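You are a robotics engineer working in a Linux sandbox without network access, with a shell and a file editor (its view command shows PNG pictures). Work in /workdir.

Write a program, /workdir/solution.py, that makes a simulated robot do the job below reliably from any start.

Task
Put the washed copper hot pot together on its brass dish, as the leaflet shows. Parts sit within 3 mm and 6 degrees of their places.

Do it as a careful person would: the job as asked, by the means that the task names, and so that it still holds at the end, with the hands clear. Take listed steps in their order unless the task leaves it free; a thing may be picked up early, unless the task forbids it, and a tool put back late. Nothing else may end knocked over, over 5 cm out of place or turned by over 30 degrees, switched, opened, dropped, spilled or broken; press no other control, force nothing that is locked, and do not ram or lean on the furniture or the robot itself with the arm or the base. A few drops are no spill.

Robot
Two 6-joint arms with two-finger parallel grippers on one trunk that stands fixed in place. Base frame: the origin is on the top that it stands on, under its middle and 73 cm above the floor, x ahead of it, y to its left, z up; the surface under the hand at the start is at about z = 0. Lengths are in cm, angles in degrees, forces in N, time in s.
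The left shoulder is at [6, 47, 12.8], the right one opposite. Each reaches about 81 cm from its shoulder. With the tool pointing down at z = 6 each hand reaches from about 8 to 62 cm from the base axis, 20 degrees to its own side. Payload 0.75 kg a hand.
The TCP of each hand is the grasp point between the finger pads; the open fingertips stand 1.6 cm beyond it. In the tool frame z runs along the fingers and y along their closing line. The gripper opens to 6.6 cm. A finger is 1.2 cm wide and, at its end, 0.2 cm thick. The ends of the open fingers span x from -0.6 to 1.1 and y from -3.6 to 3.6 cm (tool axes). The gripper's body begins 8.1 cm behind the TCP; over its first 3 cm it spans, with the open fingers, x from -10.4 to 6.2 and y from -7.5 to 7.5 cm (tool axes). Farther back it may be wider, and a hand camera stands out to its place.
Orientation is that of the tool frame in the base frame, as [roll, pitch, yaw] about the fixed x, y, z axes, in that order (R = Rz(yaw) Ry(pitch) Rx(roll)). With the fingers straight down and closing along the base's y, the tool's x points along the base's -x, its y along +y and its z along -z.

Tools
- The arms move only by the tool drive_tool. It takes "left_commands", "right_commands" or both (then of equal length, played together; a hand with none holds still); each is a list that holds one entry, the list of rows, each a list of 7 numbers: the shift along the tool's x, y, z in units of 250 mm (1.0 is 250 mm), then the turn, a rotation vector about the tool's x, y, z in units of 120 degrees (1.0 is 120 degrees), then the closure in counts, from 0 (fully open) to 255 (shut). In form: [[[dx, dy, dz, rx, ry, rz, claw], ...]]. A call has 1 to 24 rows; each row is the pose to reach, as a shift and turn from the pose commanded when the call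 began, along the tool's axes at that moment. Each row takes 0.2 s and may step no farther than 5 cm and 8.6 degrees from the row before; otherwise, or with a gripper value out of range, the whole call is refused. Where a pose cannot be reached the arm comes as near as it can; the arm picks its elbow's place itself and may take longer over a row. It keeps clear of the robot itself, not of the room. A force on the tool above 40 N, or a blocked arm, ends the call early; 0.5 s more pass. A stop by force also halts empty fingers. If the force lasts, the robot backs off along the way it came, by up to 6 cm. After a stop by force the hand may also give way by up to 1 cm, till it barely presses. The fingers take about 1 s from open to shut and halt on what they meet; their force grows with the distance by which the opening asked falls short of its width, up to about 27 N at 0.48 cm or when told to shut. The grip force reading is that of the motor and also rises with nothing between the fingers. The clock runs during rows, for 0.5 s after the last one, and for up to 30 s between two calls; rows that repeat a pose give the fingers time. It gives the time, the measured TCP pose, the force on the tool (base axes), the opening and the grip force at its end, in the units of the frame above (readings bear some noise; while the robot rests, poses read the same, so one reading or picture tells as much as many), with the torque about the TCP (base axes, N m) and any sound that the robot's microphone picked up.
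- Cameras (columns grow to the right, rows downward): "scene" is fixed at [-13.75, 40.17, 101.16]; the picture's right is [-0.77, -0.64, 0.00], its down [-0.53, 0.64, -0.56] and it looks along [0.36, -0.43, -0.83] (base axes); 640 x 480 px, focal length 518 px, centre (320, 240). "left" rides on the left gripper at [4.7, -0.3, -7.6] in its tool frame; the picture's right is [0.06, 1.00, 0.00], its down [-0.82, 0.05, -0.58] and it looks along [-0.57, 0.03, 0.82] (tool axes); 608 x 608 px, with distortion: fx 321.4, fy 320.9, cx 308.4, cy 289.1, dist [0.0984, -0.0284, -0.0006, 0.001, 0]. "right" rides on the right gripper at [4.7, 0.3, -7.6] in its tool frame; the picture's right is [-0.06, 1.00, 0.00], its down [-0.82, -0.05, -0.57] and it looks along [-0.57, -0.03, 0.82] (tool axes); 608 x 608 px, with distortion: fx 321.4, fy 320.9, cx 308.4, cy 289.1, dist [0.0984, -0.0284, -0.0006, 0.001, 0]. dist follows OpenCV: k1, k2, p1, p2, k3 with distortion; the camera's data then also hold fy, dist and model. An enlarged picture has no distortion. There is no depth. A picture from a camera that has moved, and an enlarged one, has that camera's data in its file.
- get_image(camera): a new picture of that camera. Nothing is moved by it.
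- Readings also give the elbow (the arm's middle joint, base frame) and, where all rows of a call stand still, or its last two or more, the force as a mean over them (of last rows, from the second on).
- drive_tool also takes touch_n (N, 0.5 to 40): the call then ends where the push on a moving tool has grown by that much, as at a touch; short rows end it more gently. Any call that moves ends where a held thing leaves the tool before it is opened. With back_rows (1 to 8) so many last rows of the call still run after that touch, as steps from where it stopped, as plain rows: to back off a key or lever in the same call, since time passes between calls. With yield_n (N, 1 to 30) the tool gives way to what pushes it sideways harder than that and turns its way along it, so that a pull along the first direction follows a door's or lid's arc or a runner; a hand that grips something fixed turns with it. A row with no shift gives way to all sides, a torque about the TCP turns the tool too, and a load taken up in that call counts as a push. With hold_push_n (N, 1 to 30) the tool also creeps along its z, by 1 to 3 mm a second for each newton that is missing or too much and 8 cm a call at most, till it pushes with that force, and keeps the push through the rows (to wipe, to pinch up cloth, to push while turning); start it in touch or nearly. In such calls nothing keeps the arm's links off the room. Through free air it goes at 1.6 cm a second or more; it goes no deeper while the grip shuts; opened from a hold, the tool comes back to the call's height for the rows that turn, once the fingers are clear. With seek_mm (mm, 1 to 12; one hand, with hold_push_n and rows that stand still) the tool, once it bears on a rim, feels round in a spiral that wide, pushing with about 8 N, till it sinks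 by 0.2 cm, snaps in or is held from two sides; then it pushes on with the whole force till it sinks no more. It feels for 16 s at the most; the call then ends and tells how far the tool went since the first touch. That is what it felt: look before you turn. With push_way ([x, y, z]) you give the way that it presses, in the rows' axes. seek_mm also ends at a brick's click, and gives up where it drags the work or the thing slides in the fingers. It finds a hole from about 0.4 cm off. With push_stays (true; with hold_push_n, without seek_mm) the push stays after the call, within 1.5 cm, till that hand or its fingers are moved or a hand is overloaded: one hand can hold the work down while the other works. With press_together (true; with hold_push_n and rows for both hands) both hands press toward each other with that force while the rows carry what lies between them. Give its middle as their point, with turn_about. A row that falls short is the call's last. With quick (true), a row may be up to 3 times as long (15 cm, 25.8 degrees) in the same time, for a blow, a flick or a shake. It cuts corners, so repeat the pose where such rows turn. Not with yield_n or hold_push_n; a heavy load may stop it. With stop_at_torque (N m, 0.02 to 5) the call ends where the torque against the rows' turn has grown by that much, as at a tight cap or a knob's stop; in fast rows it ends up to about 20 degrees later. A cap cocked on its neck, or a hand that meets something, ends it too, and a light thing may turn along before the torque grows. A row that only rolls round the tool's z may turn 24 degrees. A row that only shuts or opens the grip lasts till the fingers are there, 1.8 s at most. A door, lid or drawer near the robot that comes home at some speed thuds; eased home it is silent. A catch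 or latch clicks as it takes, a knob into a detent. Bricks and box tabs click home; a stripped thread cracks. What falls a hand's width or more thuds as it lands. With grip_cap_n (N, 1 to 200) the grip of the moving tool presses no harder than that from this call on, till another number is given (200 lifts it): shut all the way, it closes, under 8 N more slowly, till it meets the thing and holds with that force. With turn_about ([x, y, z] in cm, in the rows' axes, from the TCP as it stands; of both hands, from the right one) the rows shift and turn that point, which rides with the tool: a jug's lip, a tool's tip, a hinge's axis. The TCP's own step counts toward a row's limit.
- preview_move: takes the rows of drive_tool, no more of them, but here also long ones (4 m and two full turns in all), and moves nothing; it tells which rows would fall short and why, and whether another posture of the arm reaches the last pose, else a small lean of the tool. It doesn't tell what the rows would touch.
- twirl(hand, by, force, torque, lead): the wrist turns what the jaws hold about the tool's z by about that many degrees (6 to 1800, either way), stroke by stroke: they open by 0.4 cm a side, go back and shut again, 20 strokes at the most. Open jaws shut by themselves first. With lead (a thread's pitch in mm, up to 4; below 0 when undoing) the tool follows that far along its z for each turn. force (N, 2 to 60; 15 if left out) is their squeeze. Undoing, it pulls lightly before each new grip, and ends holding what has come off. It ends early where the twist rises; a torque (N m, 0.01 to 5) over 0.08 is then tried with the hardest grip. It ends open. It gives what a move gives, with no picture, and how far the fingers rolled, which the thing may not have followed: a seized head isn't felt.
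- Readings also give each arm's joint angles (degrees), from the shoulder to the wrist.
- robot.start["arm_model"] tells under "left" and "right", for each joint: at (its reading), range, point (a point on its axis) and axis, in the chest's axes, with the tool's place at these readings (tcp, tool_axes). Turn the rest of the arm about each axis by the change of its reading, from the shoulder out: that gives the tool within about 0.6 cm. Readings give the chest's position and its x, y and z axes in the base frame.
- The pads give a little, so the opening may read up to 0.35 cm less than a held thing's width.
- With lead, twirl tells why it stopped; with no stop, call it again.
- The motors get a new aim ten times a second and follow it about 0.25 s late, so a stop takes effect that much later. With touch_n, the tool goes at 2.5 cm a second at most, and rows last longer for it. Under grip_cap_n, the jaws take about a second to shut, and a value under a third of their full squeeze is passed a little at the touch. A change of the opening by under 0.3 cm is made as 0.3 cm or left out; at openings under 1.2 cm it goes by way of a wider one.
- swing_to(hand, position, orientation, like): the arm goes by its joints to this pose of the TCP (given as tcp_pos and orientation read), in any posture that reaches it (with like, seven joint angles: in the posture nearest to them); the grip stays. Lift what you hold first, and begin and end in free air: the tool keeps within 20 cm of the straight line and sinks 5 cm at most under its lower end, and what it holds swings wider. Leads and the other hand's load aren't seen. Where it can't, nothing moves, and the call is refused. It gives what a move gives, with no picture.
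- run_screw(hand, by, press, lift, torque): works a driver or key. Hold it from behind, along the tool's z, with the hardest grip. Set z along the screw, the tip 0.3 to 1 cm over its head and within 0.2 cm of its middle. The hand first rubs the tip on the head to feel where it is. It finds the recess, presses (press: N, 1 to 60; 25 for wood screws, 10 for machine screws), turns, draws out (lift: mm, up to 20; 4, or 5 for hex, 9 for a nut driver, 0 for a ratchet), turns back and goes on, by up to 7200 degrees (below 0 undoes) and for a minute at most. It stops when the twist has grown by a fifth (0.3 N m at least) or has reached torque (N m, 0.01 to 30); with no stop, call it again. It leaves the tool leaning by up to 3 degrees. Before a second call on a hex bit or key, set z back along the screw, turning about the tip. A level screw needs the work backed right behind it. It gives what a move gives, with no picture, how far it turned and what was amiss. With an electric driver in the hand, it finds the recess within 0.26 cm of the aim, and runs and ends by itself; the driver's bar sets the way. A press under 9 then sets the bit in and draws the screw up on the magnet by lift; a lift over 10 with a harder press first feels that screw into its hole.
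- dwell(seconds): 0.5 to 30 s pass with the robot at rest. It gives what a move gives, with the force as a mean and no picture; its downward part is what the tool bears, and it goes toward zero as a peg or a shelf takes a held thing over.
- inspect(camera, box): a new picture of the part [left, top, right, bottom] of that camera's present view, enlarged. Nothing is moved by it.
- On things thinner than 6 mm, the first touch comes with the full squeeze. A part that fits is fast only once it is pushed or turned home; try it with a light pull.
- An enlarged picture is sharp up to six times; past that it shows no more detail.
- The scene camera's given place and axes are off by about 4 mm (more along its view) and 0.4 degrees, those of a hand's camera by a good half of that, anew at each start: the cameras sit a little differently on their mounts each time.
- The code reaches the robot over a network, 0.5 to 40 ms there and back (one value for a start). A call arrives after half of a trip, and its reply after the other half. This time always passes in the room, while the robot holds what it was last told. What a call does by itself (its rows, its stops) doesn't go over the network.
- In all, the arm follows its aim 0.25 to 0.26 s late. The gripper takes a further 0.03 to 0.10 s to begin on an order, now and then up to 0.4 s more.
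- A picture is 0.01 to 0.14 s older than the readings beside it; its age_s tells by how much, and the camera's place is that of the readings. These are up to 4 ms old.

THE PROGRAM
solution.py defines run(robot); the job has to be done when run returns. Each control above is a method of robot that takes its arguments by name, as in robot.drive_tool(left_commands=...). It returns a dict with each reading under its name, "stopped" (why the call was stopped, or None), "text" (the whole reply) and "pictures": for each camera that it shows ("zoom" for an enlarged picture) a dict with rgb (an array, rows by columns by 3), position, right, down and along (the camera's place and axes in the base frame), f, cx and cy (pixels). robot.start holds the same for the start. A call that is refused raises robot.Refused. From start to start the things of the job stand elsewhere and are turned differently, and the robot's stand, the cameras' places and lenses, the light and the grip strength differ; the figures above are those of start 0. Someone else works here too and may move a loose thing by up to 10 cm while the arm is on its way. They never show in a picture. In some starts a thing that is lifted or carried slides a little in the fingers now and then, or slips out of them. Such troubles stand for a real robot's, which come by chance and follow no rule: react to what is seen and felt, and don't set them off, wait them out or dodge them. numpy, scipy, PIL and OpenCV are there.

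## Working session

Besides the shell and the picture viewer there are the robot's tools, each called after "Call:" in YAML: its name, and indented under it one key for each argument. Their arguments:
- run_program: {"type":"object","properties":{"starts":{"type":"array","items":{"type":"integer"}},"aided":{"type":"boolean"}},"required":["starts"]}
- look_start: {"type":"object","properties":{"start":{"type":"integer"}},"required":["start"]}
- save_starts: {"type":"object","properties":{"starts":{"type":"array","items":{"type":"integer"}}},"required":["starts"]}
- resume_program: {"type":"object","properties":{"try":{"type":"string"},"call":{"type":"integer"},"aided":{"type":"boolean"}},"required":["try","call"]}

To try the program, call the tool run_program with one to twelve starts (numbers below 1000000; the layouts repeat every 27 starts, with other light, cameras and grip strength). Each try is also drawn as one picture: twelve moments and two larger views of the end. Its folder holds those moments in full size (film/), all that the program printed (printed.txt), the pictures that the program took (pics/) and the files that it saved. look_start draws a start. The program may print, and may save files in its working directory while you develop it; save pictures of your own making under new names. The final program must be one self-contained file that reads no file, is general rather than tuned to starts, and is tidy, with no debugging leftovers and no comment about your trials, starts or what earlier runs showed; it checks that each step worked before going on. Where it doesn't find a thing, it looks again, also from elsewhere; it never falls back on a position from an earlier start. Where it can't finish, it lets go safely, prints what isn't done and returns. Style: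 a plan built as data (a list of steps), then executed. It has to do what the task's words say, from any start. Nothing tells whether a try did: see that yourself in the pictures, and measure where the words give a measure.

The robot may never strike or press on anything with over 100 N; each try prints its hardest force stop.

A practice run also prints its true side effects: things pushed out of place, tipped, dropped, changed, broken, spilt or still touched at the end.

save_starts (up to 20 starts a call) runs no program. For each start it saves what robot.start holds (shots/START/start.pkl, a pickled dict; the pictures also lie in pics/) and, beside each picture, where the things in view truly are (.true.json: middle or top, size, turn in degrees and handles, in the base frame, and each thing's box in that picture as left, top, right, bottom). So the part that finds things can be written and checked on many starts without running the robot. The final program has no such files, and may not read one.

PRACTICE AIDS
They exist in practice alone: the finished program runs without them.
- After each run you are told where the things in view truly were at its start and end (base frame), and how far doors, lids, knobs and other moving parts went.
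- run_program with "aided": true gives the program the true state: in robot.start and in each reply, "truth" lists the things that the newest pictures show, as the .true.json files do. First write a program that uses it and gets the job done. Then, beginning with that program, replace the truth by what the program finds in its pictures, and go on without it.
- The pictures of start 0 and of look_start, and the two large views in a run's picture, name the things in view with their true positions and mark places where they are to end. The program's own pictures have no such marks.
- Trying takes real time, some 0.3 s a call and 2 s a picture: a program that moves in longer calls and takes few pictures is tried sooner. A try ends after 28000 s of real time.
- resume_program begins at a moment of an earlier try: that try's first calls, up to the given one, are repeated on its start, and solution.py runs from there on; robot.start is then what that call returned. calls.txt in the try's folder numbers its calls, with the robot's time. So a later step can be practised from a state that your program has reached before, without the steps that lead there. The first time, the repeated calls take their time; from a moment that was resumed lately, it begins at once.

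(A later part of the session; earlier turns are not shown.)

```bash
cd /workdir && cat src/00*.py src/10*.py src/20*.py src/25*.py
```

```text
from itertools import product
from typing import NamedTuple

import cv2
import numpy as np
from scipy.ndimage import gaussian_filter1d
from scipy.spatial import ConvexHull
from scipy.spatial.transform import Rotation

inv, norm = np.linalg.inv, np.linalg.norm
UP = np.array([0.0, 0.0, 1.0])


class Trouble(Exception):
    """A move or a check did not go as planned."""


# ---------------------------------------------------------------- geometry

def turn(vectors):
    return Rotation.from_rotvec(vectors).as_matrix()


def turn_of(R):
    return Rotation.from_matrix(R).as_rotvec()


def about(axis, degrees):
    c, s = np.cos(np.radians(degrees)), np.sin(np.radians(degrees))
    R, i, j = np.zeros(np.shape(c) + (3, 3)), (axis + 1) % 3, (axis + 2) % 3
    R[..., axis, axis], R[..., i, i], R[..., i, j], R[..., j, i], R[..., j, j] = 1, c, -s, s, c
    return R


def pose(R=np.eye(3), p=(0, 0, 0)):
    T = np.zeros(np.broadcast_shapes(np.shape(R)[:-2], np.shape(p)[:-1]) + (4, 4))
    T[..., :3, :3], T[..., :3, 3], T[..., 3, 3] = R, p, 1
    return T


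def apply(T, points):
    shift = T[:3, 3] if T.ndim == 2 else T[..., None, :3, 3]
    return np.asarray(points, float) @ T[..., :3, :3].swapaxes(-1, -2) + shift


def unit(v):
    v = np.asarray(v, float)
    return v / np.maximum(norm(v, axis=-1, keepdims=True), 1e-12)


def shifted(T, shift):
    return pose(T[..., :3, :3], T[..., :3, 3] + shift)


def nudged(T, step):
    """T after a shift and a turn about its own origin, both in the outer axes."""
    return pose(turn(step[..., 3:]) @ T[:3, :3], T[:3, 3] + step[..., :3])


def step_between(A, B):
    return np.concatenate([B[..., :3, 3] - A[..., :3, 3], turn_of(B[..., :3, :3] @ A[..., :3, :3].swapaxes(-1, -2))], -1)


def angle(a, b):
    return float(np.degrees(np.arccos(np.clip(unit(a) @ unit(b), -1, 1))))


def heading(v):
    return float(np.degrees(np.arctan2(v[1], v[0])))


def wrap(degrees, period=360):
    return (degrees + period / 2) % period - period / 2


def swing(a, b):
    """The shortest turn from direction a to direction b."""
    return turn(unit(np.cross(a, b)) * np.radians(angle(a, b)))


def spread(shift, tilt, yaw=None):
    """Covariance of a pose from its standard deviations in cm and degrees."""
    turns = np.radians([tilt, tilt, tilt if yaw is None else yaw])
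    return np.diag(np.r_[np.broadcast_to(shift, 3), turns] ** 2)


def lever(arm):
    """Maps a step of a frame to the step of a frame that rides on it at that offset."""
    M = np.eye(6)
    M[:3, 3:] = np.cross(arm, np.eye(3))
    return M


# ---------------------------------------------------------------- shapes

class Lathe:
    """A turned body: a closed profile of (radius, height), optionally cut off below y = cut."""
    CELL, RIM = 0.05, 10.0

    def __init__(self, profile, colour=None, at=(0, 0), cut=-np.inf, soft=()):
        self.profile, self.colour, self.cut = np.array(profile, float), colour, cut
        self.at = np.array([*at, 0.0])
        self.creases = [i for i, (r, _) in enumerate(profile) if r > 0 and i not in soft]
        cells = np.rint((self.profile + [0, self.RIM]) / self.CELL).astype(np.int32)
        outside = np.ones(cells.max(axis=0)[::-1] + int(self.RIM / self.CELL), np.uint8)
        self.field = cv2.distanceTransform(cv2.fillPoly(outside, [cells], 0), cv2.DIST_L2, 5) * self.CELL

    def distance(self, points):
        x, y, z = np.moveaxis(points - self.at, -1, 0)
        rows, columns = self.field.shape
        row = ((z + self.RIM) / self.CELL + 0.5).clip(0, rows - 1).astype(int)
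        column = (np.hypot(x, y) / self.CELL + 0.5).clip(0, columns - 1).astype(int)
        return np.hypot(self.field[row, column], np.maximum(self.cut - y, 0))

    def faces(self):
        return self.profile, np.roll(self.profile, -1, axis=0)

    def hit(self, points, eye):
        """Distance from each point to the last surface on its way to the eye, or 0."""
        a, b = self.faces()
        rise = np.where(abs(b[:, 1] - a[:, 1]) < 1e-3, 1e-3, b[:, 1] - a[:, 1])
        slope = (b[:, 0] - a[:, 0]) / rise
        p, d = (points - self.at).T[:, :, None], unit(eye - points).T[:, :, None]
        rho = a[:, 0] + slope * (p[2] - a[:, 1])
        qa = d[0] ** 2 + d[1] ** 2 - (slope * d[2]) ** 2 + 1e-12
        qb = p[0] * d[0] + p[1] * d[1] - rho * slope * d[2]
        disc = qb ** 2 - qa * (p[0] ** 2 + p[1] ** 2 - rho ** 2)
        t = (-qb + np.sqrt(abs(disc)) * np.array([1, -1])[:, None, None]) / qa
        along = (p[2] + t * d[2] - a[:, 1]) / rise
        real = (disc > 0) & (along >= 0) & (along <= 1) & (p[1] + t * d[1] > self.cut)
        return np.where(real, t, 0).max(axis=(0, 2)).clip(0)

    def rings(self, corners, gap):
        """Points and tangents on the circles through those corners of the profile."""
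        points, tangents = [], []
        for r, z in corners:
            phi = np.linspace(0, 2 * np.pi, int(2 * np.pi * r / gap) + 6, endpoint=False)
            points.append(np.c_[r * np.cos(phi), r * np.sin(phi), np.full(len(phi), z)])
            tangents.append(np.c_[-np.sin(phi), np.cos(phi), 0 * phi])
        return points, tangents

    def edges(self, eye, gap):
        """Points and tangents on the creases and on the outline as seen from the eye."""
        points, tangents = self.rings(self.profile[self.creases], gap)
        e = eye - self.at
        for a, b in zip(*self.faces()):
            count = int(norm(b - a) / gap + 0.5)
            if b[1] - a[1] < 0.3 or a[0] == 0 or not count:
                continue
            cosine = (a[0] + (b[0] - a[0]) / (b[1] - a[1]) * (e[2] - a[1])) / (norm(e[:2]) + 1e-9)
            for side in (-1, 1) if abs(cosine) < 0.98 else ():
                phi = np.arctan2(e[1], e[0]) + side * np.arccos(cosine)
                A, B = (np.array([r * np.cos(phi), r * np.sin(phi), z]) for r, z in (a, b))
                points.append(A + np.outer((np.arange(count) + 0.5) / count, B - A))
                tangents.append(np.tile(unit(B - A), (count, 1)))
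        points, tangents = np.vstack(points), np.vstack(tangents)
        keep = points[:, 1] > self.cut
        return points[keep] + self.at, tangents[keep]

    def skin(self):
        """A sparse cloud of points on the body's outside."""
        hull = self.profile[ConvexHull(self.profile).vertices]
        corners = [c for i, c in enumerate(hull) if not i or norm(hull[:i] - c, axis=1).min() > 0.8]
        points = np.vstack(self.rings(corners, 3.0)[0])
        return points[points[:, 1] > self.cut - 0.5] + self.at


class Shape:
    """Turned bodies, plus rods (end, end, radius); a rod of no radius is a straight edge."""

    def __init__(self, lathes, rods=(), yaw_period=0):
        self.lathes, self.yaw_period = lathes, yaw_period
        self.rods = [(np.array(a, float), np.array(b, float), radius) for a, b, radius in rods]
        self.skin = np.vstack([body.skin() for body in lathes] + [rod[:2] for rod in self.rods])
        self.radius = np.hypot(*self.skin[:, :2].T).max()
        self.middle = (self.skin.min(axis=0) + self.skin.max(axis=0)) / 2
        if not yaw_period:
            self.middle[:2] = 0
        self.span = norm(self.skin - self.middle, axis=1).max()

    def distance(self, points):
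        bars = [norm(points - (a + b) / 2, axis=-1) - norm(b - a) / 2 - radius for a, b, radius in self.rods if radius]
        return np.min([body.distance(points) for body in self.lathes] + bars, axis=0)

    def hides(self, points, eye):
        way = unit(eye - points)
        ahead = ((self.middle - points) * way).sum(axis=1).clip(0)
        hidden = norm(points + ahead[:, None] * way - self.middle, axis=1) < self.span + 0.5
        if hidden.any():
            hidden[hidden] = sum(body.hit(points[hidden], eye) > 0.07 for body in self.lathes) > 0
        return hidden

    def edges(self, eye, gap):
        found = [body.edges(eye, gap) for body in self.lathes]
        for a, b, radius in self.rods:
            count = int(norm(b - a) / gap * 1.5) + 1
            line = a + np.outer((np.arange(count) + 0.5) / count, b - a)
            across = unit(np.cross(b - a, eye - line)) * radius
            for side in (-1, 1) if radius else (0,):
                found.append((line + side * across, np.tile(unit(b - a), (count, 1))))
        points, tangents = (np.vstack(column) for column in zip(*found))
        seen = ~self.hides(points, eye)
        return points[seen], tangents[seen]


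class Block:
    """The convex hull of some corners."""

    def __init__(self, corners):
        self.planes = ConvexHull(np.array(corners, float)).equations

    def hides(self, points, eye):
        start = points @ self.planes[:, :3].T + self.planes[:, 3] - 0.1
        rate = (eye - points) @ self.planes[:, :3].T + 1e-12
        t = -start / rate
        enter = np.where(rate < 0, t, 0).max(axis=1).clip(0)
        return enter < np.where(rate > 0, t, 1).min(axis=1).clip(None, 1)


class Balls:
    """Spheres, as rows of centre and radius."""

    def __init__(self, rows):
        self.centres, self.radii = rows[:, :3], rows[:, 3]

    def distance(self, points):
        return (norm(points[..., None, :] - self.centres, axis=-1) - self.radii).min(axis=-1)

    def hides(self, points, eye):
        way, to = unit(eye - points)[:, None], self.centres - points[:, None]
        ahead = (to * way).sum(axis=2).clip(0, norm(eye - points, axis=1)[:, None])
        return (norm(to - ahead[..., None] * way, axis=2) < self.radii).any(axis=1)


def knob(at, top):
    return Lathe([(0, top - 1.5), (0.65, top - 1.5), (0.87, top - 1.25), (0.87, top - 0.25), (0.65, top), (0, top)],
                 "black", at, soft=(1, 3))


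def handle(side):
    bends = [(8.2, -1.9, 4.65), (9.7, -1.65, 4.65), (10.35, -1.0, 4.65), (10.35, 1.0, 4.65), (9.7, 1.65, 4.65),
             (8.2, 1.9, 4.65)]
    bends = [(side * x, y, z) for x, y, z in bends]
    return [(bends[i], bends[i + 1], 0.35) for i in (0, 2, 4)]


SHAPES = {
    "dish": Shape([Lathe([(0, 0), (8.2, 0), (8.3, 0.1), (8.3, 1.8), (8.05, 1.8), (7.95, 1.7), (7.95, 0.6), (4.65, 0.6), (4.65, 1.25),
                          (4.42, 1.25), (4.3, 1.13), (4.3, 0.6), (3.03, 0.6), (3.03, 1.15), (2.83, 1.15), (2.72, 1.03), (2.72, 0.6), (0, 0.6)],
                         "brass")]),
    "pan": Shape([Lathe([(0, 0), (2.48, 0), (2.6, 0.12), (2.6, 2.6), (2.3, 2.6), (2.2, 2.5), (2.2, 0.4), (0, 0.4)], "black")]),
    "grate": Shape([Lathe([(0, 0), (1.95, 0), (2.1, 0.17), (2.1, 0.8), (2.8, 0.8), (2.8, 1.6), (0, 1.6)], "black")]),
    "pedestal": Shape([Lathe([(3.7, 0), (4.1, 0), (4.1, 2.1), (4.1, 4.0), (4.1, 6), (3.85, 6), (3.7, 5.85), (3.7, 4), (3.7, 2.1)],
                             "copper")]),
    "pot": Shape([Lathe([(3.15, 0), (3.62, 0), (3.62, 0.78), (4.4, 0.8), (6.49, 1.25), (7.75, 2.7), (8.17, 5.4), (8.36, 5.47),
                         (8.36, 5.75), (7.77, 5.75), (7.34, 2.98), (6.29, 1.68), (2.71, 1.23), (2.5, 5.35), (2.95, 5.35),
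                         (2.95, 5.75), (2.3, 5.75), (2.21, 9.95), (1.91, 9.95), (2.41, 0.79), (3.15, 0.79)],
                        "copper", soft=(3, 5, 6))],
                 handle(1) + handle(-1), 180),
    "lid": Shape([Lathe([(2.57, 0.65), (3.3, 0.65), (3.3, 0), (3.6, 0), (3.6, 0.65), (7.2, 0.65), (7.2, 0), (7.55, 0),
                         (7.55, 0.65), (8.5, 0.65), (8.5, 1.0), (2.57, 1.0)], "copper", cut=0.3), knob((0, 5.0), 3.0)],
                 [((s * 2.57, 0.3, z), (s * 8.5, 0.3, z), 0) for s in (-1, 1) for z in (0.65, 1.0)], 360),
    "pipe": Shape([Lathe([(2.4, 0), (2.65, 0), (2.65, 2.25), (2.65, 2.65), (2.2, 2.65), (2.2, 6.6), (1.95, 6.6), (1.88, 6.5),
                          (1.88, 2.3), (2.4, 2.3)], "copper")]),
    "damper": Shape([Lathe([(0, 0), (1.65, 0), (1.8, 0.17), (1.8, 0.8), (2.5, 0.8), (2.5, 1.2), (0, 1.2)], "brass"),
                     knob((0, 0), 3.2)]),
}
FINGER_EDGES = Shape([], [(np.multiply(a, (1, side, 1)), np.multiply(b, (1, side, 1)), 0) for side in (1, -1) for a, b in (
    ((0.78, 3.3, 1.6), (-0.2, 3.32, 1.6)), ((0.8, 3.45, 1.6), (1.43, 4.7, -1.4)), ((-0.19, 3.3, 1.6), (-1.12, 3.3, -4.0)))], 360)


class Grip(NamedTuple):
    """How a part is pinched, in its own frame."""
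    low: float      # height of the fingertips over the part's foot
    deep: float     # how far the fingertips go past the pinch
    width: float    # the opening on the part
    room: float     # the opening before and after
    at: tuple = (0, 0)
    wall: float = 0.0


GRIPS = {
    "pan": Grip(1.1, 0.8, 5.0, 6.6),
    "grate": Grip(0.45, 0.8, 5.49, 6.6),
    "pedestal": Grip(3.9, 1.1, 0.4, 2.0, wall=3.9),
    "pot": Grip(7.4, 1.4, 4.55, 6.6),
    "lid": Grip(1.4, 0.8, 1.7, 3.4, at=(0, 5.0)),
    "pipe": Grip(4.0, 1.4, 4.4, 6.6),
    "damper": Grip(1.6, 0.8, 1.68, 3.4),
}


class Step(NamedTuple):
    """A part goes on another: how high it sits there, and the stops on its way in as (sideways, up)."""
    part: str
    on: str
    rise: float
    stops: tuple
    yaw: float = None


PLAN = [
    Step("pan", "dish", 0.6, ((0, 3.2), (0, 1.0))),
    Step("grate", "pan", 1.8, ((0, 3.2), (0, 1.25))),
    Step("pedestal", "dish", 0.6, ((0, 5.6), (0, 1.1))),
    Step("pot", "pedestal", 5.21, ((0, 3.2), (0, 1.25))),
    Step("lid 1", "pot", 5.12, ((1.5, 6.4), (0.1, 1.3)), yaw=0),
    Step("lid 2", "pot", 5.12, ((1.5, 6.4), (0.1, 1.3)), yaw=180),
    Step("pipe", "pot", 7.65, ((0, 4.6), (0, 2.75))),
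    Step("damper", "pipe", 5.8, ((0, 3.0), (0, 1.25))),
]cat: 'src/00*.py': No such file or directory
```

```bash
cd /workdir && cat src/30*.py src/35*.py src/40*.py
```

```text
# ---------------------------------------------------------------- vision

def camera_pose(data):
    return pose(Rotation.from_matrix(np.c_[data["right"], data["down"], data["along"]]).as_matrix(), data["position"])


class Picture:
    """A pinhole picture with its camera's pose as the robot reads it."""

    def __init__(self, data):
        self.pose = camera_pose(data)
        self.focal = np.array([data["f"], data.get("fy", data["f"])], float)
        self.centre = np.array([data["cx"], data["cy"]], float) - 0.5
        self.rgb = np.ascontiguousarray(data["rgb"], np.uint8)
        if data.get("dist") is not None:
            K, cropped = (np.r_[np.c_[np.diag(self.focal * k), self.centre], [[0, 0, 1]]] for k in (1, 1.1))
            self.rgb = cv2.undistort(self.rgb, K, np.asarray(data["dist"], float), None, cropped)
            self.focal *= 1.1
        self.size = np.array(self.rgb.shape[1::-1])
        self.smooth = cv2.GaussianBlur(self.rgb.astype(np.float32), (0, 0), 0.9)
        self.dx, self.dy = (cv2.Sobel(self.smooth, cv2.CV_32F, i, 1 - i, scale=1 / 8) for i in (1, 0))
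        self.maps = {}
        self.grain = max(0.15, float(np.median(norm(self.dx[::3, ::3], axis=2))))

    def project(self, points):
        """Pixels of points given in the camera's frame."""
        return points[..., :2] / np.maximum(points[..., 2:], 0.5) * self.focal + self.centre

    def inside(self, pixels, border=3):
        return np.all((pixels > border) & (pixels < self.size - 1 - border), axis=-1)

    @staticmethod
    def sample(image, pixels):
        pixels = pixels.astype(np.float32)
        return cv2.remap(image, pixels[..., 0], pixels[..., 1], cv2.INTER_LINEAR)

    def peaks(self, pixels, normals, reach):
        """Strength (0 to 1) and exact offset of the edges that cross each pixel's normal."""
        offsets = np.arange(-reach - 1, reach + 2)
        line = pixels[:, None] + offsets[:, None] * normals[:, None]
        sides = normals[:, None, ::-1] * [1, -1]
        dx, dy = (sum(self.sample(d, line + k * sides) for k in (-2, 0, 2)) / 3 for d in (self.dx, self.dy))
        nx, ny = normals.T[:, :, None, None]
        across, lengthwise = norm(dx * nx + dy * ny, axis=2), norm(dx * ny - dy * nx, axis=2)
        before, here, after = across[:, :-2], across[:, 1:-1], across[:, 2:]
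        floor = 1.5 * self.grain + 0.012 * self.sample(self.smooth, line[:, 1:-1]).mean(axis=2)
        clear = np.maximum(here - 2.0 * lengthwise[:, 1:-1] - 0.5 * floor, 0)
        strength = clear / (clear + floor) * ((here > before) & (here >= after))
        exact = offsets[1:-1] + (0.5 * (after - before) / np.maximum(2 * here - before - after, 1e-6)).clip(-0.5, 0.5)
        return strength, exact


def outline(picture, camera, shape, T, screens=(), count=420):
    """The visible edge points of a shape at T: pixels, normals, and their motion per step of T."""
    view = inv(camera) @ T
    eye = inv(view)[:3, 3]
    gap = max(shape.radius * 22 / count, 3 * view[2, 3] / picture.focal[0])
    points, tangents = shape.edges(eye, gap)
    local = apply(view, points)
    pixels = picture.project(local)
    seen = picture.inside(pixels) & (local[:, 2] > 2)
    for screen, S in screens:
        if seen.any():
            seen[seen] = ~screen.hides(apply(inv(S) @ T, points[seen]), apply(inv(S), camera[:3, 3]))
    points, tangents, local, pixels = points[seen], tangents[seen], local[seen], pixels[seen]
    way = unit(picture.project(local + 0.01 * tangents @ view[:3, :3].T) - pixels)
    normals = way[:, ::-1] * [1, -1]
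    rate = normals * picture.focal / local[:, 2:]
    shift = np.c_[rate, -(rate * local[:, :2]).sum(axis=1) / local[:, 2]] @ camera[:3, :3].T
    return pixels, normals, np.c_[shift, np.cross(points @ T[:3, :3].T, shift)]


class Fit:
    """A shape's pose in one picture: T as seen from the assumed camera pose, and how sure it is."""

    def __init__(self, T, camera, info=np.zeros((6, 6)), support=0.0, count=0):
        self.T, self.camera, self.info, self.support, self.count = T, camera, info, support, count


def pull(strength, exact, motion, step, width):
    """Weight and offset of the edge that draws each point, after the points moved by step."""
    pulls = strength * np.exp(-0.5 * ((exact - (motion @ step)[:, None]) / width) ** 2)
    best = pulls.argmax(axis=1)
    rows = np.arange(len(best))
    return pulls[rows, best], exact[rows, best]


def climb(strength, exact, motion, prior, mean, step, widths):
    for width in widths:
        weight, offset = pull(strength, exact, motion, step, width)
        weighted = motion.T * weight / (2 * width) ** 2
        step = np.linalg.solve(weighted @ motion + prior, weighted @ offset + prior @ mean)
    return step


def search(strength, motion, mean, cov, reach, rng):
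    """Steps that put many points on edges, by sampling that narrows down round the best ones."""
    rows = np.arange(len(motion))[::max(1, len(motion) // 160)]
    root, prior = np.linalg.cholesky(cov), inv(cov)
    steps = np.vstack([np.zeros(6), mean, mean + rng.normal(size=(1500, 6)) @ root.T])
    widest = max(1.5, reach / 9)
    for width in np.geomspace(widest, 1.2, 5):
        field = (gaussian_filter1d(strength[rows], width, axis=1) * width * 2.5).clip(0, 1)
        at = np.rint(steps @ motion[rows].T + reach).clip(0, 2 * reach).astype(int)
        score = field[np.arange(len(rows)), at].mean(axis=1)
        score -= 0.004 * np.einsum("ni,ij,nj->n", steps - mean, prior, steps - mean)
        best = steps[np.argsort(-score)[:40]]
        near = np.linalg.cholesky(inv(motion[rows].T @ motion[rows] / len(rows) / (0.6 * width) ** 2 + 3 * prior))
        steps = np.vstack([best, np.repeat(best, 25, axis=0) + rng.normal(size=(1000, 6)) @ near.T])
    return best[[0, 4, 12, 30]]


def fit(picture, camera, shape, guess, cov, screens=(), start=None):
    """Lays the shape's edges on those of the picture, near the guess with that covariance."""
    rng, prior = np.random.default_rng(0), inv(cov)
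    T = guess if start is None else start
    for scale in (1, 0.4, 0):
        pixels, normals, motion = outline(picture, camera, shape, T, screens)
        if len(pixels) < 12:
            return Fit(guess, camera)
        if not shape.yaw_period:
            motion[:, 3:] -= np.outer(motion[:, 3:] @ T[:3, 2], T[:3, 2])
        mean = step_between(T, guess)
        wander = np.sqrt(np.einsum("ni,ij,nj->n", motion, cov, motion).mean())
        reach = int(np.clip(3 * wander * scale + 6, 6, 60))
        strength, exact = picture.peaks(pixels, normals, reach)
        starts = [np.zeros(6)]
        if scale:
            starts += list(search(strength, motion, mean * (scale == 1), cov * scale ** 2, reach, rng))
        steps = [climb(strength, exact, motion, prior, mean, s, (2, 1.5, 1.2, 1, 1, 1)) for s in starts]
        step = max(steps, key=lambda s: pull(strength, exact, motion, s, 1.0)[0].mean()
                   - 0.004 * (s - mean) @ prior @ (s - mean))
        T = nudged(T, step)
    weight = pull(strength, exact, motion, step, 1.0)[0]
    return Fit(T, camera, motion.T * weight @ motion / 2.0 ** 2, float(weight.mean()), len(weight))


def edge_maps(picture, level):
    """For eight directions, how well each pixel of the shrunken picture lies on an edge across it."""
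    if level not in picture.maps:
        scale = 2 ** (-level / 2)
        small = cv2.resize(picture.rgb.astype(np.float32), None, fx=scale, fy=scale, interpolation=cv2.INTER_AREA)
        small = cv2.GaussianBlur(small, (0, 0), 0.7)
        dx, dy = (cv2.Sobel(small, cv2.CV_32F, i, 1 - i, scale=1 / 8) for i in (1, 0))
        floor = 2 * picture.grain * scale + 0.02 * small.mean(axis=2)
        maps = []
        for c, s, _ in about(2, np.arange(8) * 22.5)[..., 0].astype(np.float32):
            across, lengthwise = norm(dx * c + dy * s, axis=2), norm(dx * s - dy * c, axis=2)
            beside = [cv2.warpAffine(across, np.float32([[1, 0, k * c], [0, 1, k * s]]), across.shape[::-1]) for k in (-1, 1)]
            clear = np.maximum(across - 1.5 * lengthwise - 0.5 * floor, 0) * (across >= np.maximum(*beside))
            lines = (3.2 * cv2.GaussianBlur(clear / (clear + floor), (0, 0), 1.1)).clip(0, 1)
            maps.append(np.pad(lines - 0.6 * cv2.GaussianBlur(lines, (0, 0), 4), 60))
        picture.maps[level] = maps
    return picture.maps[level]


def scan(picture, camera, shape, rests, floor, allowed):
    """Slides the shape's edges over the picture, in each resting turn. Returns (score, pose) of the likely places."""
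    eye, found = camera[:3, 3], []

    def resting(pixel, R):
        ray = camera[:3, :3] @ np.r_[(pixel - picture.centre) / picture.focal, 1]
        height = floor - ((shape.skin - shape.middle) @ R[2]).min()
        depth = (height - eye[2]) / min(ray[2], -1e-3)
        return pose(R, eye + depth * ray - R @ shape.middle), depth

    cells = np.ceil(picture.size / picture.focal / 0.26).astype(int)
    size = picture.size / cells
    for cell in product(*map(range, cells)):
        middle = (np.array(cell) + 0.5) * size
        T, depth = resting(middle, np.eye(3))
        zoom = picture.focal[0] / max(depth, 1e-3)
        if depth < 8 or zoom * shape.radius < 7 or not allowed(T[:3, 3], 0.3 * depth):
            continue
        level = max(0, int(round(2 * np.log2(zoom * shape.radius ** 0.75 / 11))))
        scale, maps = 2 ** (-level / 2), edge_maps(picture, level)
        low = np.floor((middle - size / 2) * scale).astype(int)
        width, height = np.minimum(np.ceil(size * scale).astype(int) + 1, np.array(maps[0].shape[::-1]) - 120 - low)
        for R in rests:
            view = inv(camera) @ resting(middle, R)[0]
            points, tangents = shape.edges(inv(view)[:3, 3], 3.5 / (zoom * scale))
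            pixels = picture.project(apply(view, points))
            way = picture.project(apply(view, points + 0.01 * tangents)) - pixels
            bins = np.rint(np.degrees(np.arctan2(way[:, 0], -way[:, 1])) / 22.5).astype(int) % 8
            corners = np.rint((pixels - middle) * scale).astype(int).clip(-60, 60) + low + 60
            score = sum(maps[k][v:v + height, u:u + width] for k, (u, v) in zip(bins, corners)) / len(bins)
            rows, columns = np.nonzero((score >= cv2.dilate(score, np.ones((11, 11)))) & (score > 0.13))
            for i in np.argsort(-score[rows, columns])[:5]:
                T = resting((low + [columns[i], rows[i]] + 0.5) / scale - 0.5, R)[0]
                if allowed(apply(T, shape.middle), 0):
                    found.append((float(score[rows[i], columns[i]]), T))
    return sorted(found, key=lambda item: -item[0])


def appearance(picture, camera, shape, T, screens):
    """The colours inside the shape's outline and round it, and the share of the outline that is an edge."""
    pixels, normals, _ = outline(picture, camera, shape, T)
    if len(pixels) < 12:
        return np.zeros((0, 3)), np.zeros((0, 3)), 0.0, 0.0
    view = inv(camera) @ T
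    eye, depth = inv(view)[:3, 3], apply(view, shape.middle)[2]

    def on_shape(where):
        rays = np.c_[(where - picture.centre) / picture.focal, np.ones(len(where))]
        return shape.hides(apply(inv(view), rays * (depth + 2 * shape.span)), eye)

    def clear(where):
        points = apply(camera, np.c_[(where - picture.centre) / picture.focal, np.ones(len(where))] * depth)
        return picture.inside(where) & ~sum((screen.hides(apply(inv(S), points), apply(inv(S), camera[:3, 3]))
                                             for screen, S in screens), np.zeros(len(where), bool))

    corners = picture.project(apply(view, shape.skin))
    low, high = corners.min(axis=0), corners.max(axis=0)
    grid = low + (high - low) * np.array(list(product(np.linspace(-0.2, 1.2, 22), repeat=2)))
    within, seen = on_shape(grid), clear(grid)
    colours = picture.sample(picture.smooth, grid[None])[0] + 3
    rim = (on_shape(pixels + 1.5 * normals) != on_shape(pixels - 1.5 * normals)) & clear(pixels)
    edge = 0.0
    if rim.sum() > 8:
        strength, exact = picture.peaks(pixels[rim], normals[rim], 4)
        edge = pull(strength, exact, np.zeros((rim.sum(), 6)), np.zeros(6), 1.3)[0].mean()
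    return colours[within & seen], colours[~within & seen], edge, (within & seen).sum() / max(within.sum(), 1)


# ---------------------------------------------------------------- belief

class Belief:
    """One Gaussian over the errors of all frames: cameras, joints and things."""

    def __init__(self):
        self.cov, self.frames = np.zeros((0, 0)), []

    def enrol(self, frame):
        self.frames.append(frame)
        self.cov = np.pad(self.cov, (0, 6))
        return slice(len(self.cov) - 6, len(self.cov))

    @staticmethod
    def relation(frame, viewer):
        """How a step of the frame, as the viewer sees it, depends on the errors."""
        return frame.dependence() - lever(frame.T[:3, 3] - viewer.T[:3, 3]) @ viewer.dependence()

    def doubt(self, frame, viewer):
        H = self.relation(frame, viewer)
        return H @ self.cov @ H.T

    def learn(self, frame, viewer, prior, step, info):
        """Takes in that the frame was seen a step away from where it was expected with that prior."""
        gain = self.cov @ self.relation(frame, viewer).T @ inv(prior)
        self.cov -= gain @ (prior - inv(inv(prior) + info)) @ gain.T
        self.cov = (self.cov + self.cov.T) / 2
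        for each in self.frames:
            each.correct(gain[each.slot] @ step)


class Frame:
    """A pose that rides on a parent frame, or on the table, and whose error is part of the belief."""

    def __init__(self, belief, local, cov, parent=None):
        self.belief, self.slot = belief, belief.enrol(self)
        self.reset(local, cov, parent)

    def reset(self, local, cov, parent=None):
        self.local, self.parent = local, parent
        self.loosen(cov, keep=0)

    def loosen(self, cov, keep=1):
        self.belief.cov[self.slot] *= keep
        self.belief.cov[:, self.slot] *= keep
        self.belief.cov[self.slot, self.slot] += cov

    @property
    def T(self):
        return self.parent.T @ self.local if self.parent else self.local

    def freedom(self):
        return np.eye(6)

    def correct(self, step):
        self.local = nudged(self.local, step)

    def dependence(self):
        J, R = np.zeros((6, len(self.belief.cov))), np.eye(3)
        if self.parent:
            P = self.parent.T
            R = P[:3, :3]
            J = lever(R @ self.local[:3, 3]) @ self.parent.dependence()
        J[:, self.slot] += np.kron(np.eye(2), R) @ self.freedom()
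        return J
```

```bash
cd /workdir && cat src/50*.py src/60*.py
```

```text
# ---------------------------------------------------------------- arms

OPEN = 6.6
FINGERTIP = np.array([0.28, 0, 1.6])
DOWN = np.diag([-1.0, 1.0, -1.0])
FLANGE = about(1, 90)
JOINT_RANGE = np.array([[-135, 135], [-70, 70], [16, 158], [-110, 110], [15, 123], [-171, 171]], float)
JOINT_OFFSETS = np.array([1.2, 0.8, 1.0, 2.5, 1.5, 3.0])
JOINT_PLAY = np.array([0.2, 0.85, 0.4, 0.14, 0.28, 0.15])
JOINT_GRAIN = np.array([0.035, 0.08, 0.08, 0.1, 0.12, 0.3])
SLACK = spread(0.15, 0.35)
FINGER = np.array([(x, y, z) for z, xs, thick in ((1.6, (-0.25, 0.8), 0.2), (-4.5, (-1.3, 2.1), 2.7), (-8.1, (-1.4, 2.0), 2.6))
                   for x in xs for y in (0, thick)])
FINGER_BALLS = np.array([(-0.05, 0.12, 1.35, 0.25), (0.6, 0.12, 1.35, 0.25), (-0.05, 0.35, 0.4, 0.45), (0.65, 0.35, 0.4, 0.45),
                         (-0.05, 0.6, -0.9, 0.65), (0.75, 0.6, -0.9, 0.65), (0, 0.95, -2.6, 1.0), (0.8, 0.95, -2.6, 1.0),
                         (0.3, 1.3, -5.0, 2.0), (0.3, 1.3, -7.3, 2.0)])
HAND_BALLS = np.array([(x, y, -10.2, 2.8) for x in (-4, 0, 3.6) for y in (-5, 0, 5)]
                      + [(-8.2, y, -10.4, 3.0) for y in (-2.5, 2.5)]
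                      + [(5.2, 0, -8.8, 2.6), (-7, 0, -14, 3.8), (0, 0, -14, 4.8), (0, 0, -18, 4.5)])
LINK_BALLS = np.array([(0.5, 0, 4.5), (0.75, 0, 4.5), (1, 0, 5), (1, 0.2, 4), (1, 0.4, 4), (1, 0.6, 4), (1, 0.8, 4), (1, 1, 4.5)])


class Linkage(Frame):
    """An arm's six joints, in degrees. Their errors are the offsets of the true angles from the read ones."""

    def __init__(self, belief, lengths, parent):
        super().__init__(belief, np.eye(4), np.diag(JOINT_OFFSETS ** 2), parent)
        self.lengths, self.read, self.offsets = lengths, np.zeros(6), np.zeros(6)

    def forward(self, q):
        """The tool's pose, the elbow and the wrist, from the shoulder."""
        q = np.moveaxis(q, -1, 0)
        upper = about(2, q[0]) @ about(1, q[1])
        fore = upper @ about(1, q[2] - 90)
        hand = fore @ about(0, q[3]) @ about(1, q[4]) @ about(0, q[5])
        elbow = upper[..., 2] * self.lengths[0]
        wrist = elbow + fore[..., 0] * self.lengths[1]
        return pose(hand @ FLANGE, wrist + hand[..., 0] * self.lengths[2]), elbow, wrist

    def inverse(self, T):
        def arccos(value):
            return np.degrees(np.arccos(np.clip(value, -1, 1)))

        def arctan(y, x):
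            return np.degrees(np.arctan2(y, x))

        a, b, c = self.lengths
        wrist = T[..., :3, 3] - c * T[..., :3, 2]
        d = norm(wrist, axis=-1)
        azimuth = arctan(wrist[..., 1], wrist[..., 0])
        shoulder = arccos(wrist[..., 2] / d) - arccos((a * a + d * d - b * b) / (2 * a * d))
        bend = arccos((d * d - a * a - b * b) / (2 * a * b))
        M = (about(2, azimuth) @ about(1, shoulder + bend - 90)).swapaxes(-1, -2) @ T[..., :3, :3] @ FLANGE.T
        return np.stack([azimuth, shoulder, bend, arctan(M[..., 1, 0], -M[..., 2, 0]), arccos(M[..., 0, 0]),
                         arctan(M[..., 0, 1], M[..., 0, 2])], -1)

    def freedom(self):
        return step_between(self.local, self.forward(self.read + self.offsets + 0.01 * np.eye(6))[0]).T / 0.01

    def correct(self, step):
        self.offsets = self.offsets + step
        self.local = self.forward(self.read + self.offsets)[0]


class Arm:
    """Drives one hand to true poses, making up for the joints' offsets and friction."""

    def __init__(self, robot, belief, side):
        self.robot, self.side, self.held = robot, side, None
        start, model = robot.start, robot.start["arm_model"][side]
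        points = np.array([model["point"][i] for i in (1, 3, 5)] + [model["tcp"]])
        self.shoulder = pose(p=points[0] + start["chest position"])
        self.base = Frame(belief, self.shoulder, spread(0.4, 0.3))
        self.joints = Linkage(belief, norm(np.diff(points, axis=0), axis=1), self.base)
        self.tool = Frame(belief, np.eye(4), SLACK, self.joints)
        self.note(start)
        self.mount = inv(self.reading) @ camera_pose(start["pictures"][side])
        self.camera = Frame(belief, self.mount, spread(0.2, 0.25), self.tool)
        self.aim, self.way, self.play, self.claw = self.joints.read, np.zeros(6), 0.6 * JOINT_PLAY, 0

    def note(self, reply):
        """Takes in the readings of a reply."""
        R = Rotation.from_euler("xyz", reply[self.side + "_orientation"], degrees=True).as_matrix()
        self.reading, self.opening = pose(R, reply[self.side + "_tcp_pos"]), reply[self.side + "_opening"]
        read = self.joints.inverse(inv(self.shoulder) @ self.reading)
        keep = np.exp(-norm(read - self.joints.read) / 30)
        self.tool.local = nudged(np.eye(4), keep * step_between(np.eye(4), self.tool.local))
        self.tool.loosen((1 - keep ** 2) * SLACK, keep)
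        self.joints.read = read
        self.joints.correct(0)

    def solve(self, poses):
        """The joint readings at which the tool truly has those poses."""
        return self.joints.inverse(inv(self.base.T) @ poses @ inv(self.tool.local)) - self.joints.offsets

    @staticmethod
    def strain(q):
        """How awkward a posture is; infinite beyond the joints' ranges."""
        room = np.minimum(q - JOINT_RANGE[:, 0], JOINT_RANGE[:, 1] - q)
        cost = (6 * np.exp(-room.clip(0) / [5, 5, 14, 15, 9, 10])).sum(axis=-1) + (abs(q[..., 3]) + abs(q[..., 5])) / 200
        return np.where((room > 0).all(axis=-1), cost, np.inf)

    def balls(self, q, opening):
        """Centres and radii of spheres round the fingers, the hand and the links, in that order."""
        T, elbow, wrist = self.joints.forward(q + self.joints.offsets)
        finger = FINGER_BALLS + [0, opening / 2, 0, 0]
        hand = np.vstack([finger, finger * [1, -1, 1, 1], HAND_BALLS])
        links = LINK_BALLS[:, :1] * elbow[..., None, :] + LINK_BALLS[:, 1:2] * (wrist - elbow)[..., None, :]
        centres = apply(self.base.T, np.concatenate([apply(T, hand[:, :3]), links], axis=-2))
        return centres, np.r_[hand[:, 3], LINK_BALLS[:, 2]]

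    def body(self, first=0):
        return Balls(np.column_stack(self.balls(self.joints.read, self.opening))[first:])

    def fingers(self):
        return [(Block((FINGER + [0, self.opening / 2, 0]) * [1, side, 1]), self.tool.T) for side in (1, -1)]

    def send(self, aims):
        """Plays joint aims as rows, and raises if the call fell short or the hand lost what it held."""
        rows = inv(self.joints.forward(self.aim)[0]) @ self.joints.forward(aims)[0]
        rows = np.c_[rows[:, :3, 3] / 25, np.degrees(turn_of(rows[:, :3, :3])) / 120]
        commands = [[[*map(float, row), self.claw] for row in rows]]
        try:
            reply = self.robot.drive_tool(**{self.side + "_commands": commands})
        except self.robot.Refused as refusal:
            raise Trouble(f"a move of the {self.side} arm was refused: {refusal}")
        self.note(reply)
        self.aim = aims[-1]
        short = reply["stopped"] or ("out of reach" in reply["text"] and "a pose was out of reach")
        if short:
            self.aim, self.way = self.joints.read, np.zeros(6)
        if self.held and self.opening < self.held.grip.width - 0.25:
            raise Trouble(f"the {self.held.name} left the fingers")
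        if short:
            raise Trouble(f"the {self.side} arm stopped: {short}")

    def follow(self, poses):
        """Goes through true tool poses, one a row. A joint that reverses is first led across its play."""
        path = self.solve(poses)
        for first in range(0, len(path), 20):
            q, aims = self.joints.read, [self.aim]
            start, start_way, start_lag = q, self.way, self.aim - q
            for goal in path[first:first + 20]:
                moving = abs(goal - q) > JOINT_GRAIN
                q, self.way = np.where(moving, goal, q), np.where(moving, np.sign(goal - q), self.way)
                aims.append(q + start_lag + (self.way - start_way) * self.play)
            while len(aims) > 1:
                aims = self.even_out(aims)
                self.send(np.array(aims[1:25]))
                aims = aims[24:]
            crossed = (self.way * start_way < 0) & ((self.joints.read - start) * self.way > 0.15)
            if abs(q - start).max() < 8:
                felt = ((self.aim - self.joints.read - start_lag) * self.way / 2).clip(0.2 * JOINT_PLAY, 2 * JOINT_PLAY)
                self.play = np.where(crossed, 0.6 * self.play + 0.4 * 0.85 * felt, self.play)

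    def even_out(self, aims):
        """Splits the steps between aims that are too long for one row."""
        poses = self.joints.forward(np.array(aims))[0]
        counts = np.ceil(self.effort(step_between(poses[:-1], poses[1:])) / 1.4).clip(1).astype(int)
        return aims[:1] + [a + (b - a) * (k + 1) / n for a, b, n in zip(aims, aims[1:], counts) for k in range(n)]

    @staticmethod
    def effort(steps):
        """The number of brisk rows that steps take."""
        return np.maximum(norm(steps[..., :3], axis=-1) / 3.0, np.degrees(norm(steps[..., 3:], axis=-1)) / 5.5)

    def line(self, goal, pace=0.4):
        step = step_between(self.tool.T, goal)
        count = int(self.effort(step) / pace) + 1
        self.follow(nudged(self.tool.T, np.outer(np.arange(1, count + 1) / count, step)))

    def settle(self, goal, point=(0, 0, 0), within=0.06):
        """Closes in on a pose until that point of the tool is where it belongs."""
        for _ in range(8):
            miss = apply(goal, point) - apply(self.tool.T, point)
            twist = np.degrees(norm(step_between(self.tool.T, goal)[3:]))
            if norm(miss[:2]) < within and abs(miss[2]) < 2.5 * within and twist < 0.3 + 5 * within:
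                return
            self.line(goal)

    def lower(self, goal, way=UP):
        """Sinks against that way to the goal in short steps. Returns the height left when it is borne."""
        stalls = 0
        for _ in range(40):
            left = (self.tool.T[:3, 3] - goal[:3, 3]) @ way
            if left < 0.06 or stalls == 2:
                break
            step = min(left, 0.3 if self.held else 0.8)
            self.follow(shifted(goal, (left - step) * way)[None])
            stalls = stalls + 1 if left - (self.tool.T[:3, 3] - goal[:3, 3]) @ way < 0.25 * step else 0
        return left

    def grip(self, opening):
        self.claw = int(round(255 * (1 - min(opening, OPEN) / OPEN)))
        self.send(self.aim[None])


# ---------------------------------------------------------------- planning

BOARD = 0.8
LEANS = np.array([-20, -10, 0, 10, 20, 30, 40, 50, 65, 80])
YAWS = np.arange(0, 360, 15)
RELAY_COST = 14.0
FIXTURES = [(Shape([Lathe([(0, 0), (wide, 0), (wide, foot), (thin, foot), (thin, high), (0, high)])]), pose(p=(x, y, 0)))
            for x, y, wide, foot, thin, high in ((-3, 0, 6.5, 7, 3.5, 60), (4, 47, 11, 2.5, 6, 9), (4, -47, 11, 2.5, 6, 9))]


class Thing(Frame):
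    def __init__(self, belief, name):
        super().__init__(belief, np.eye(4), spread(1, 1))
        self.name, self.kind, self.known = name, name.split()[0], False
        self.shape, self.grip = SHAPES[self.kind], GRIPS.get(self.kind)
        if self.grip:
            grip, sides = self.grip, (1, -1) if self.grip.wall else (0,)
            self.leans, side = np.array(list(product(LEANS, sides)), float).T
            sine, cosine = np.sin(np.radians(self.leans)), np.cos(np.radians(self.leans))
            pinch = np.c_[0 * side, grip.wall * side, grip.low + 0.5 * abs(sine) + grip.deep * cosine]
            tools = pose(about(1, -self.leans) @ DOWN, pinch) @ pose(p=grip.deep * UP - FINGERTIP)
            self.grasps = pose(about(2, YAWS), (*grip.at, 0)) @ tools[:, None]

    @property
    def middle(self):
        return apply(self.T, self.shape.middle)

    def spun(self, yaw):
        """A turn of the thing about the point where it is gripped."""
        pivot = pose(p=(*self.grip.at, 0))
        return pivot @ pose(about(2, yaw)) @ inv(pivot)


def clearance(points, obstacles):
    """Distance from the table, from the leaflet that leans behind the work, and from the obstacles."""
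    room = np.minimum(points[..., 2], 0.94 * (54.5 + 0.35 * points[..., 2] - points[..., 0]))
    for shape, T in obstacles + FIXTURES:
        room = np.minimum(room, shape.distance(apply(inv(T), points)))
    return room


def by_yaw(table):
    """A table of grasp costs, for each yaw that the thing might have."""
    return np.array([np.roll(table, -k, axis=-1) for k in range(len(YAWS))])


def cheapest(table):
    return np.unravel_index(table.argmin(), table.shape)


class Planner:
    """Chooses arms, grasps, viewpoints and routes that keep clear of everything known."""

    def __init__(self, arms, things):
        self.arms, self.things = arms, things

    def obstacles(self, *skip):
        return [(thing.shape, thing.T) for thing in self.things.values() if thing.known and thing not in skip]

    def other(self, arm):
        return self.arms[arm is self.arms[0]]

    def grasp_costs(self, thing, T, hover, obstacles=None):
        """The cost of holding the thing at T, and at a hover from there, by arm, lean and yaw of the grasp."""
        obstacles = self.obstacles(thing) if obstacles is None else obstacles
        fingers, tables = 2 * len(FINGER_BALLS), []
        for arm in self.arms:
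            cost = (np.where(thing.leans > 0, thing.leans / 28, thing.leans / 12) ** 2)[:, None] + 0 * YAWS
            for shift in hover, np.zeros(3):
                q = arm.solve(shifted(T @ thing.grasps, shift))
                cost = cost + arm.strain(q) / 2
            usable = np.isfinite(cost)
            if usable.any():
                centres, radii = arm.balls(q[usable], thing.grip.room)
                room = clearance(centres, obstacles)
                room[:, fingers:] = np.minimum(room[:, fingers:], thing.shape.distance(apply(inv(T), centres[:, fingers:]))) - 0.8
                room -= radii
                cost[usable] += np.where(room.min(axis=1) > 0.1, (1.5 * np.exp(-room.clip(0) / 0.6)).sum(axis=1), np.inf)
            tables.append(cost)
        return np.array(tables)

    def source_costs(self, thing, T=None):
        return self.grasp_costs(thing, thing.T if T is None else T, 6 * UP)

    def seat_costs(self, thing, step, seat, obstacles=None):
        aside, up = step.stops[0]
        return self.grasp_costs(thing, seat, seat[:3, :3] @ [0, aside, up + 1], obstacles)

    @staticmethod
    def transfer_cost(source, target):
        return min((source + target).min(), source.min() + target.min() + 1.5 * RELAY_COST)

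    def lid_costs(self, pot):
        """For each yaw of the pot at that pose, how hard the lids are to put on."""
        steps = [step for step in PLAN if step.yaw is not None]
        lids = [self.things[step.part] for step in steps]
        sources, costs = [self.source_costs(lid) for lid in lids], []
        for T in pot @ pose(about(2, YAWS)):
            target = self.seat_costs(lids[0], steps[0], T @ pose(p=steps[0].rise * UP), [(SHAPES["pot"], T)])
            costs.append([self.transfer_cost(source, target) for source in sources])
        costs = np.minimum(costs, 200)
        return (costs + np.roll(costs[:, ::-1], len(YAWS) // 2, axis=0)).min(axis=1)

    def free_spots(self, thing):
        """Poses on the board where the thing has room in any yaw."""
        pivot = np.array([*thing.grip.at, 0])
        reach = norm((thing.shape.skin - pivot)[:, :2], axis=1).max()
        spots = np.array(list(product(np.arange(20 + thing.shape.radius * 0.6, 48, 4), np.arange(-32, 33, 4), [BOARD])))
        columns = spots[:, None] + np.outer([1, 3, 6, 10], UP)
        room = np.min([shape.distance(apply(inv(T), columns)) for shape, T in self.obstacles(thing)], axis=(0, 2))
        return [pose(p=spot - pivot) for spot in spots[room > min(reach + 2.0, room.max() - 0.5)]]

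    def leg(self, thing, step, seat):
        """Arm, grasp and the thing's pose at the end of its next move, and whether that is its seat.

        Where no grasp suits both ends, or there is no seat, the thing is set down on a free spot."""
        source, best, onward = self.source_costs(thing), (np.inf, None), None
        if seat is not None:
            extra = np.zeros(len(YAWS)) if step.yaw is None else np.where(YAWS, np.inf, 0)
            if thing.kind == "pot":
                extra = self.lid_costs(seat)
            targets = by_yaw(self.seat_costs(thing, step, seat)) + (extra - extra.min())[:, None, None, None]
            k, a, *grasp = index = cheapest(source + targets)
            best = (source + targets)[index], (self.arms[a], thing.grasps[tuple(grasp)], seat @ thing.spun(YAWS[k]), True)
            onward = targets.min(axis=0)
        if onward is None or best[0] > source.min() + onward.min() + RELAY_COST:
            for spot in self.free_spots(thing):
                between = by_yaw(self.source_costs(thing, spot))
                total = source + between + RELAY_COST + 0.03 * norm(spot[:3, 3] - thing.T[:3, 3])
                total += (between + (0 if onward is None else onward)).min(axis=(1, 2, 3), keepdims=True)
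                k, a, *grasp = index = cheapest(total)
                if total[index] < best[0]:
                    best = total[index], (self.arms[a], thing.grasps[tuple(grasp)], spot @ thing.spun(YAWS[k]), False)
        if not np.isfinite(best[0]):
            raise Trouble(f"no arm can move the {thing.name} from where it lies")
        return best[1]

    def vantages(self, arm, target, distance, elevation, screens, baseline=None):
        """Tool poses from which the arm's camera looks at the target past its own fingers, the best first."""
        home = heading(arm.shoulder[:3, 3] - target)
        azimuth, slope, away = np.array(list(product(home + np.arange(-105, 106, 15), elevation + np.arange(-10, 31, 10),
                                                     distance * np.array([0.85, 1, 1.2, 1.45, 1.8])))).T
        back = (about(2, azimuth) @ about(1, -slope))[..., 0]
        right = unit(np.cross(back, UP))
        cameras = pose(np.stack([right, np.cross(right, back), -back], -1) @ about(0, -22), target + away[:, None] * back)
        tools = cameras @ inv(arm.camera.local)
        q = arm.solve(tools)
        cost = arm.strain(q) + 4 * away / distance + ((slope - elevation) / 15) ** 2
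        if baseline is not None:
            cost += 3 * (back @ baseline) ** 2
        usable = np.flatnonzero(np.isfinite(cost))
        centres, radii = arm.balls(q[usable], OPEN)
        room = clearance(centres, self.obstacles(arm.held) + [(self.other(arm).body(), np.eye(4))]) - radii
        usable = usable[room.min(axis=1) > 4.5]
        usable = usable[np.argsort(cost[usable])[:60]]
        marks = target + np.vstack([np.zeros(3), 2 * np.eye(3), -2 * np.eye(3)[:2]])
        for i in usable:
            hidden = [shape.hides(apply(inv(T), marks), apply(inv(T), cameras[i, :3, 3])) for shape, T in screens]
            cost[i] += 12 * np.any(hidden, axis=0).mean() if hidden else 0
        return tools[usable[np.argsort(cost[usable])]]

    def route(self, arm, goal):
        """Tool poses to the goal, round the shoulder. A held thing goes upright and as low as is clear."""
        held, shoulder = arm.held, arm.shoulder[:3, 3]
        upright = DOWN
        if held:
            axis = held.local[:3, 2]
            upright = about(1, np.degrees(np.arctan2(-axis[0], -axis[2]))) @ DOWN

        def polar(T):
            azimuth = heading(T[:3, 3] - shoulder)
            M = about(2, -azimuth) @ T[:3, :3] @ upright.T
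            tilt = swing(UP, M[:, 2])
            return np.array([norm((T[:3, 3] - shoulder)[:2]), azimuth, T[2, 3], heading((tilt.T @ M)[:, 0]), *turn_of(tilt)[:2]])

        def poses(stops):
            radius, azimuth, height, spin = stops.T[:4]
            R = about(2, azimuth)
            return pose(R @ turn(np.c_[stops[:, 4:], 0 * spin]) @ about(2, spin) @ upright,
                        R[..., 0] * radius[:, None] + np.c_[np.tile(shoulder[:2], (len(spin), 1)), height])

        def between(stops, places):
            return np.array([np.interp(places, np.arange(len(stops)), column) for column in stops.T]).T

        def bends(end, height, pull):
            inner = end - [pull, 0, 0, 0, 0, 0]
            return [end, inner + [0, 0, max(height - end[2], 0), 0, 0, 0], inner + [0, 0, height - end[2], 0, 0, 0]]

        def cost(stops):
            T = poses(stops)
            rows = arm.effort(step_between(T[:-1], T[1:]))
            return (rows * (1 + (0.25 * (stops[1:, 2] + stops[:-1, 2] - 2 * lowest).clip(0) / 2 if held else 0))).sum()

        first, last = polar(arm.tool.T), polar(goal)
        lowest = BOARD + 2.8 - (apply(held.local, held.shape.skin) @ upright[2]).min() if held else 17.0
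        options = [np.array(bends(first, height, a) + bends(last, height, b)[::-1])
                   for height, a, b in product(lowest + np.array([0, 2, 4, 7, 10, 14, 18, 23]), *[(0, 6, 13, 22, -8)] * 2)]
        if not held or norm(goal[:3, 3] - arm.tool.T[:3, 3]) < 15:
            options.append(np.array([first, last]))
        options.sort(key=cost)
        obstacles, partner = self.obstacles(held), self.other(arm).body()
        for margin, stops in product((2.6, 1.5), options):
            places = np.linspace(0, len(stops) - 1, 16 * len(stops))
            T = poses(between(stops, places))
            gone = np.r_[0, np.cumsum(arm.effort(step_between(T[:-1], T[1:])) + 1e-6)]
            pace = 0.65 if held else 1.0
            share = np.linspace(0, 1, int(gone[-1] / pace * 1.3) + 3)
            along = gone[-1] * (share - 0.1 * np.sin(2 * np.pi * share) / np.pi)
            T = poses(between(stops, np.interp(along, gone, places)))
            q = arm.solve(T)
            excess = np.maximum(JOINT_RANGE[:, 0] - q, q - JOINT_RANGE[:, 1])
            if (excess > np.maximum(excess[0], excess[-1]).clip(0) + 3).any() or abs(np.diff(q, axis=0)).max() > 25:
                continue
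            centres, radii = arm.balls(q, arm.opening)
            if held:
                centres = np.concatenate([centres, apply(T @ held.local, held.shape.skin)], axis=1)
                radii = np.r_[radii, np.zeros(len(held.shape.skin))]
            room = (np.minimum(clearance(centres, obstacles), partner.distance(centres) - 1.5) - radii).min(axis=1)
            need = np.minimum(margin, np.minimum(room[0] + 0.5 * along, room[-1] + 0.5 * (gone[-1] - along)) - 0.3)
            if (room >= need).all():
                return T[1:]
        raise Trouble(f"no clear way for the {arm.side} arm")
```

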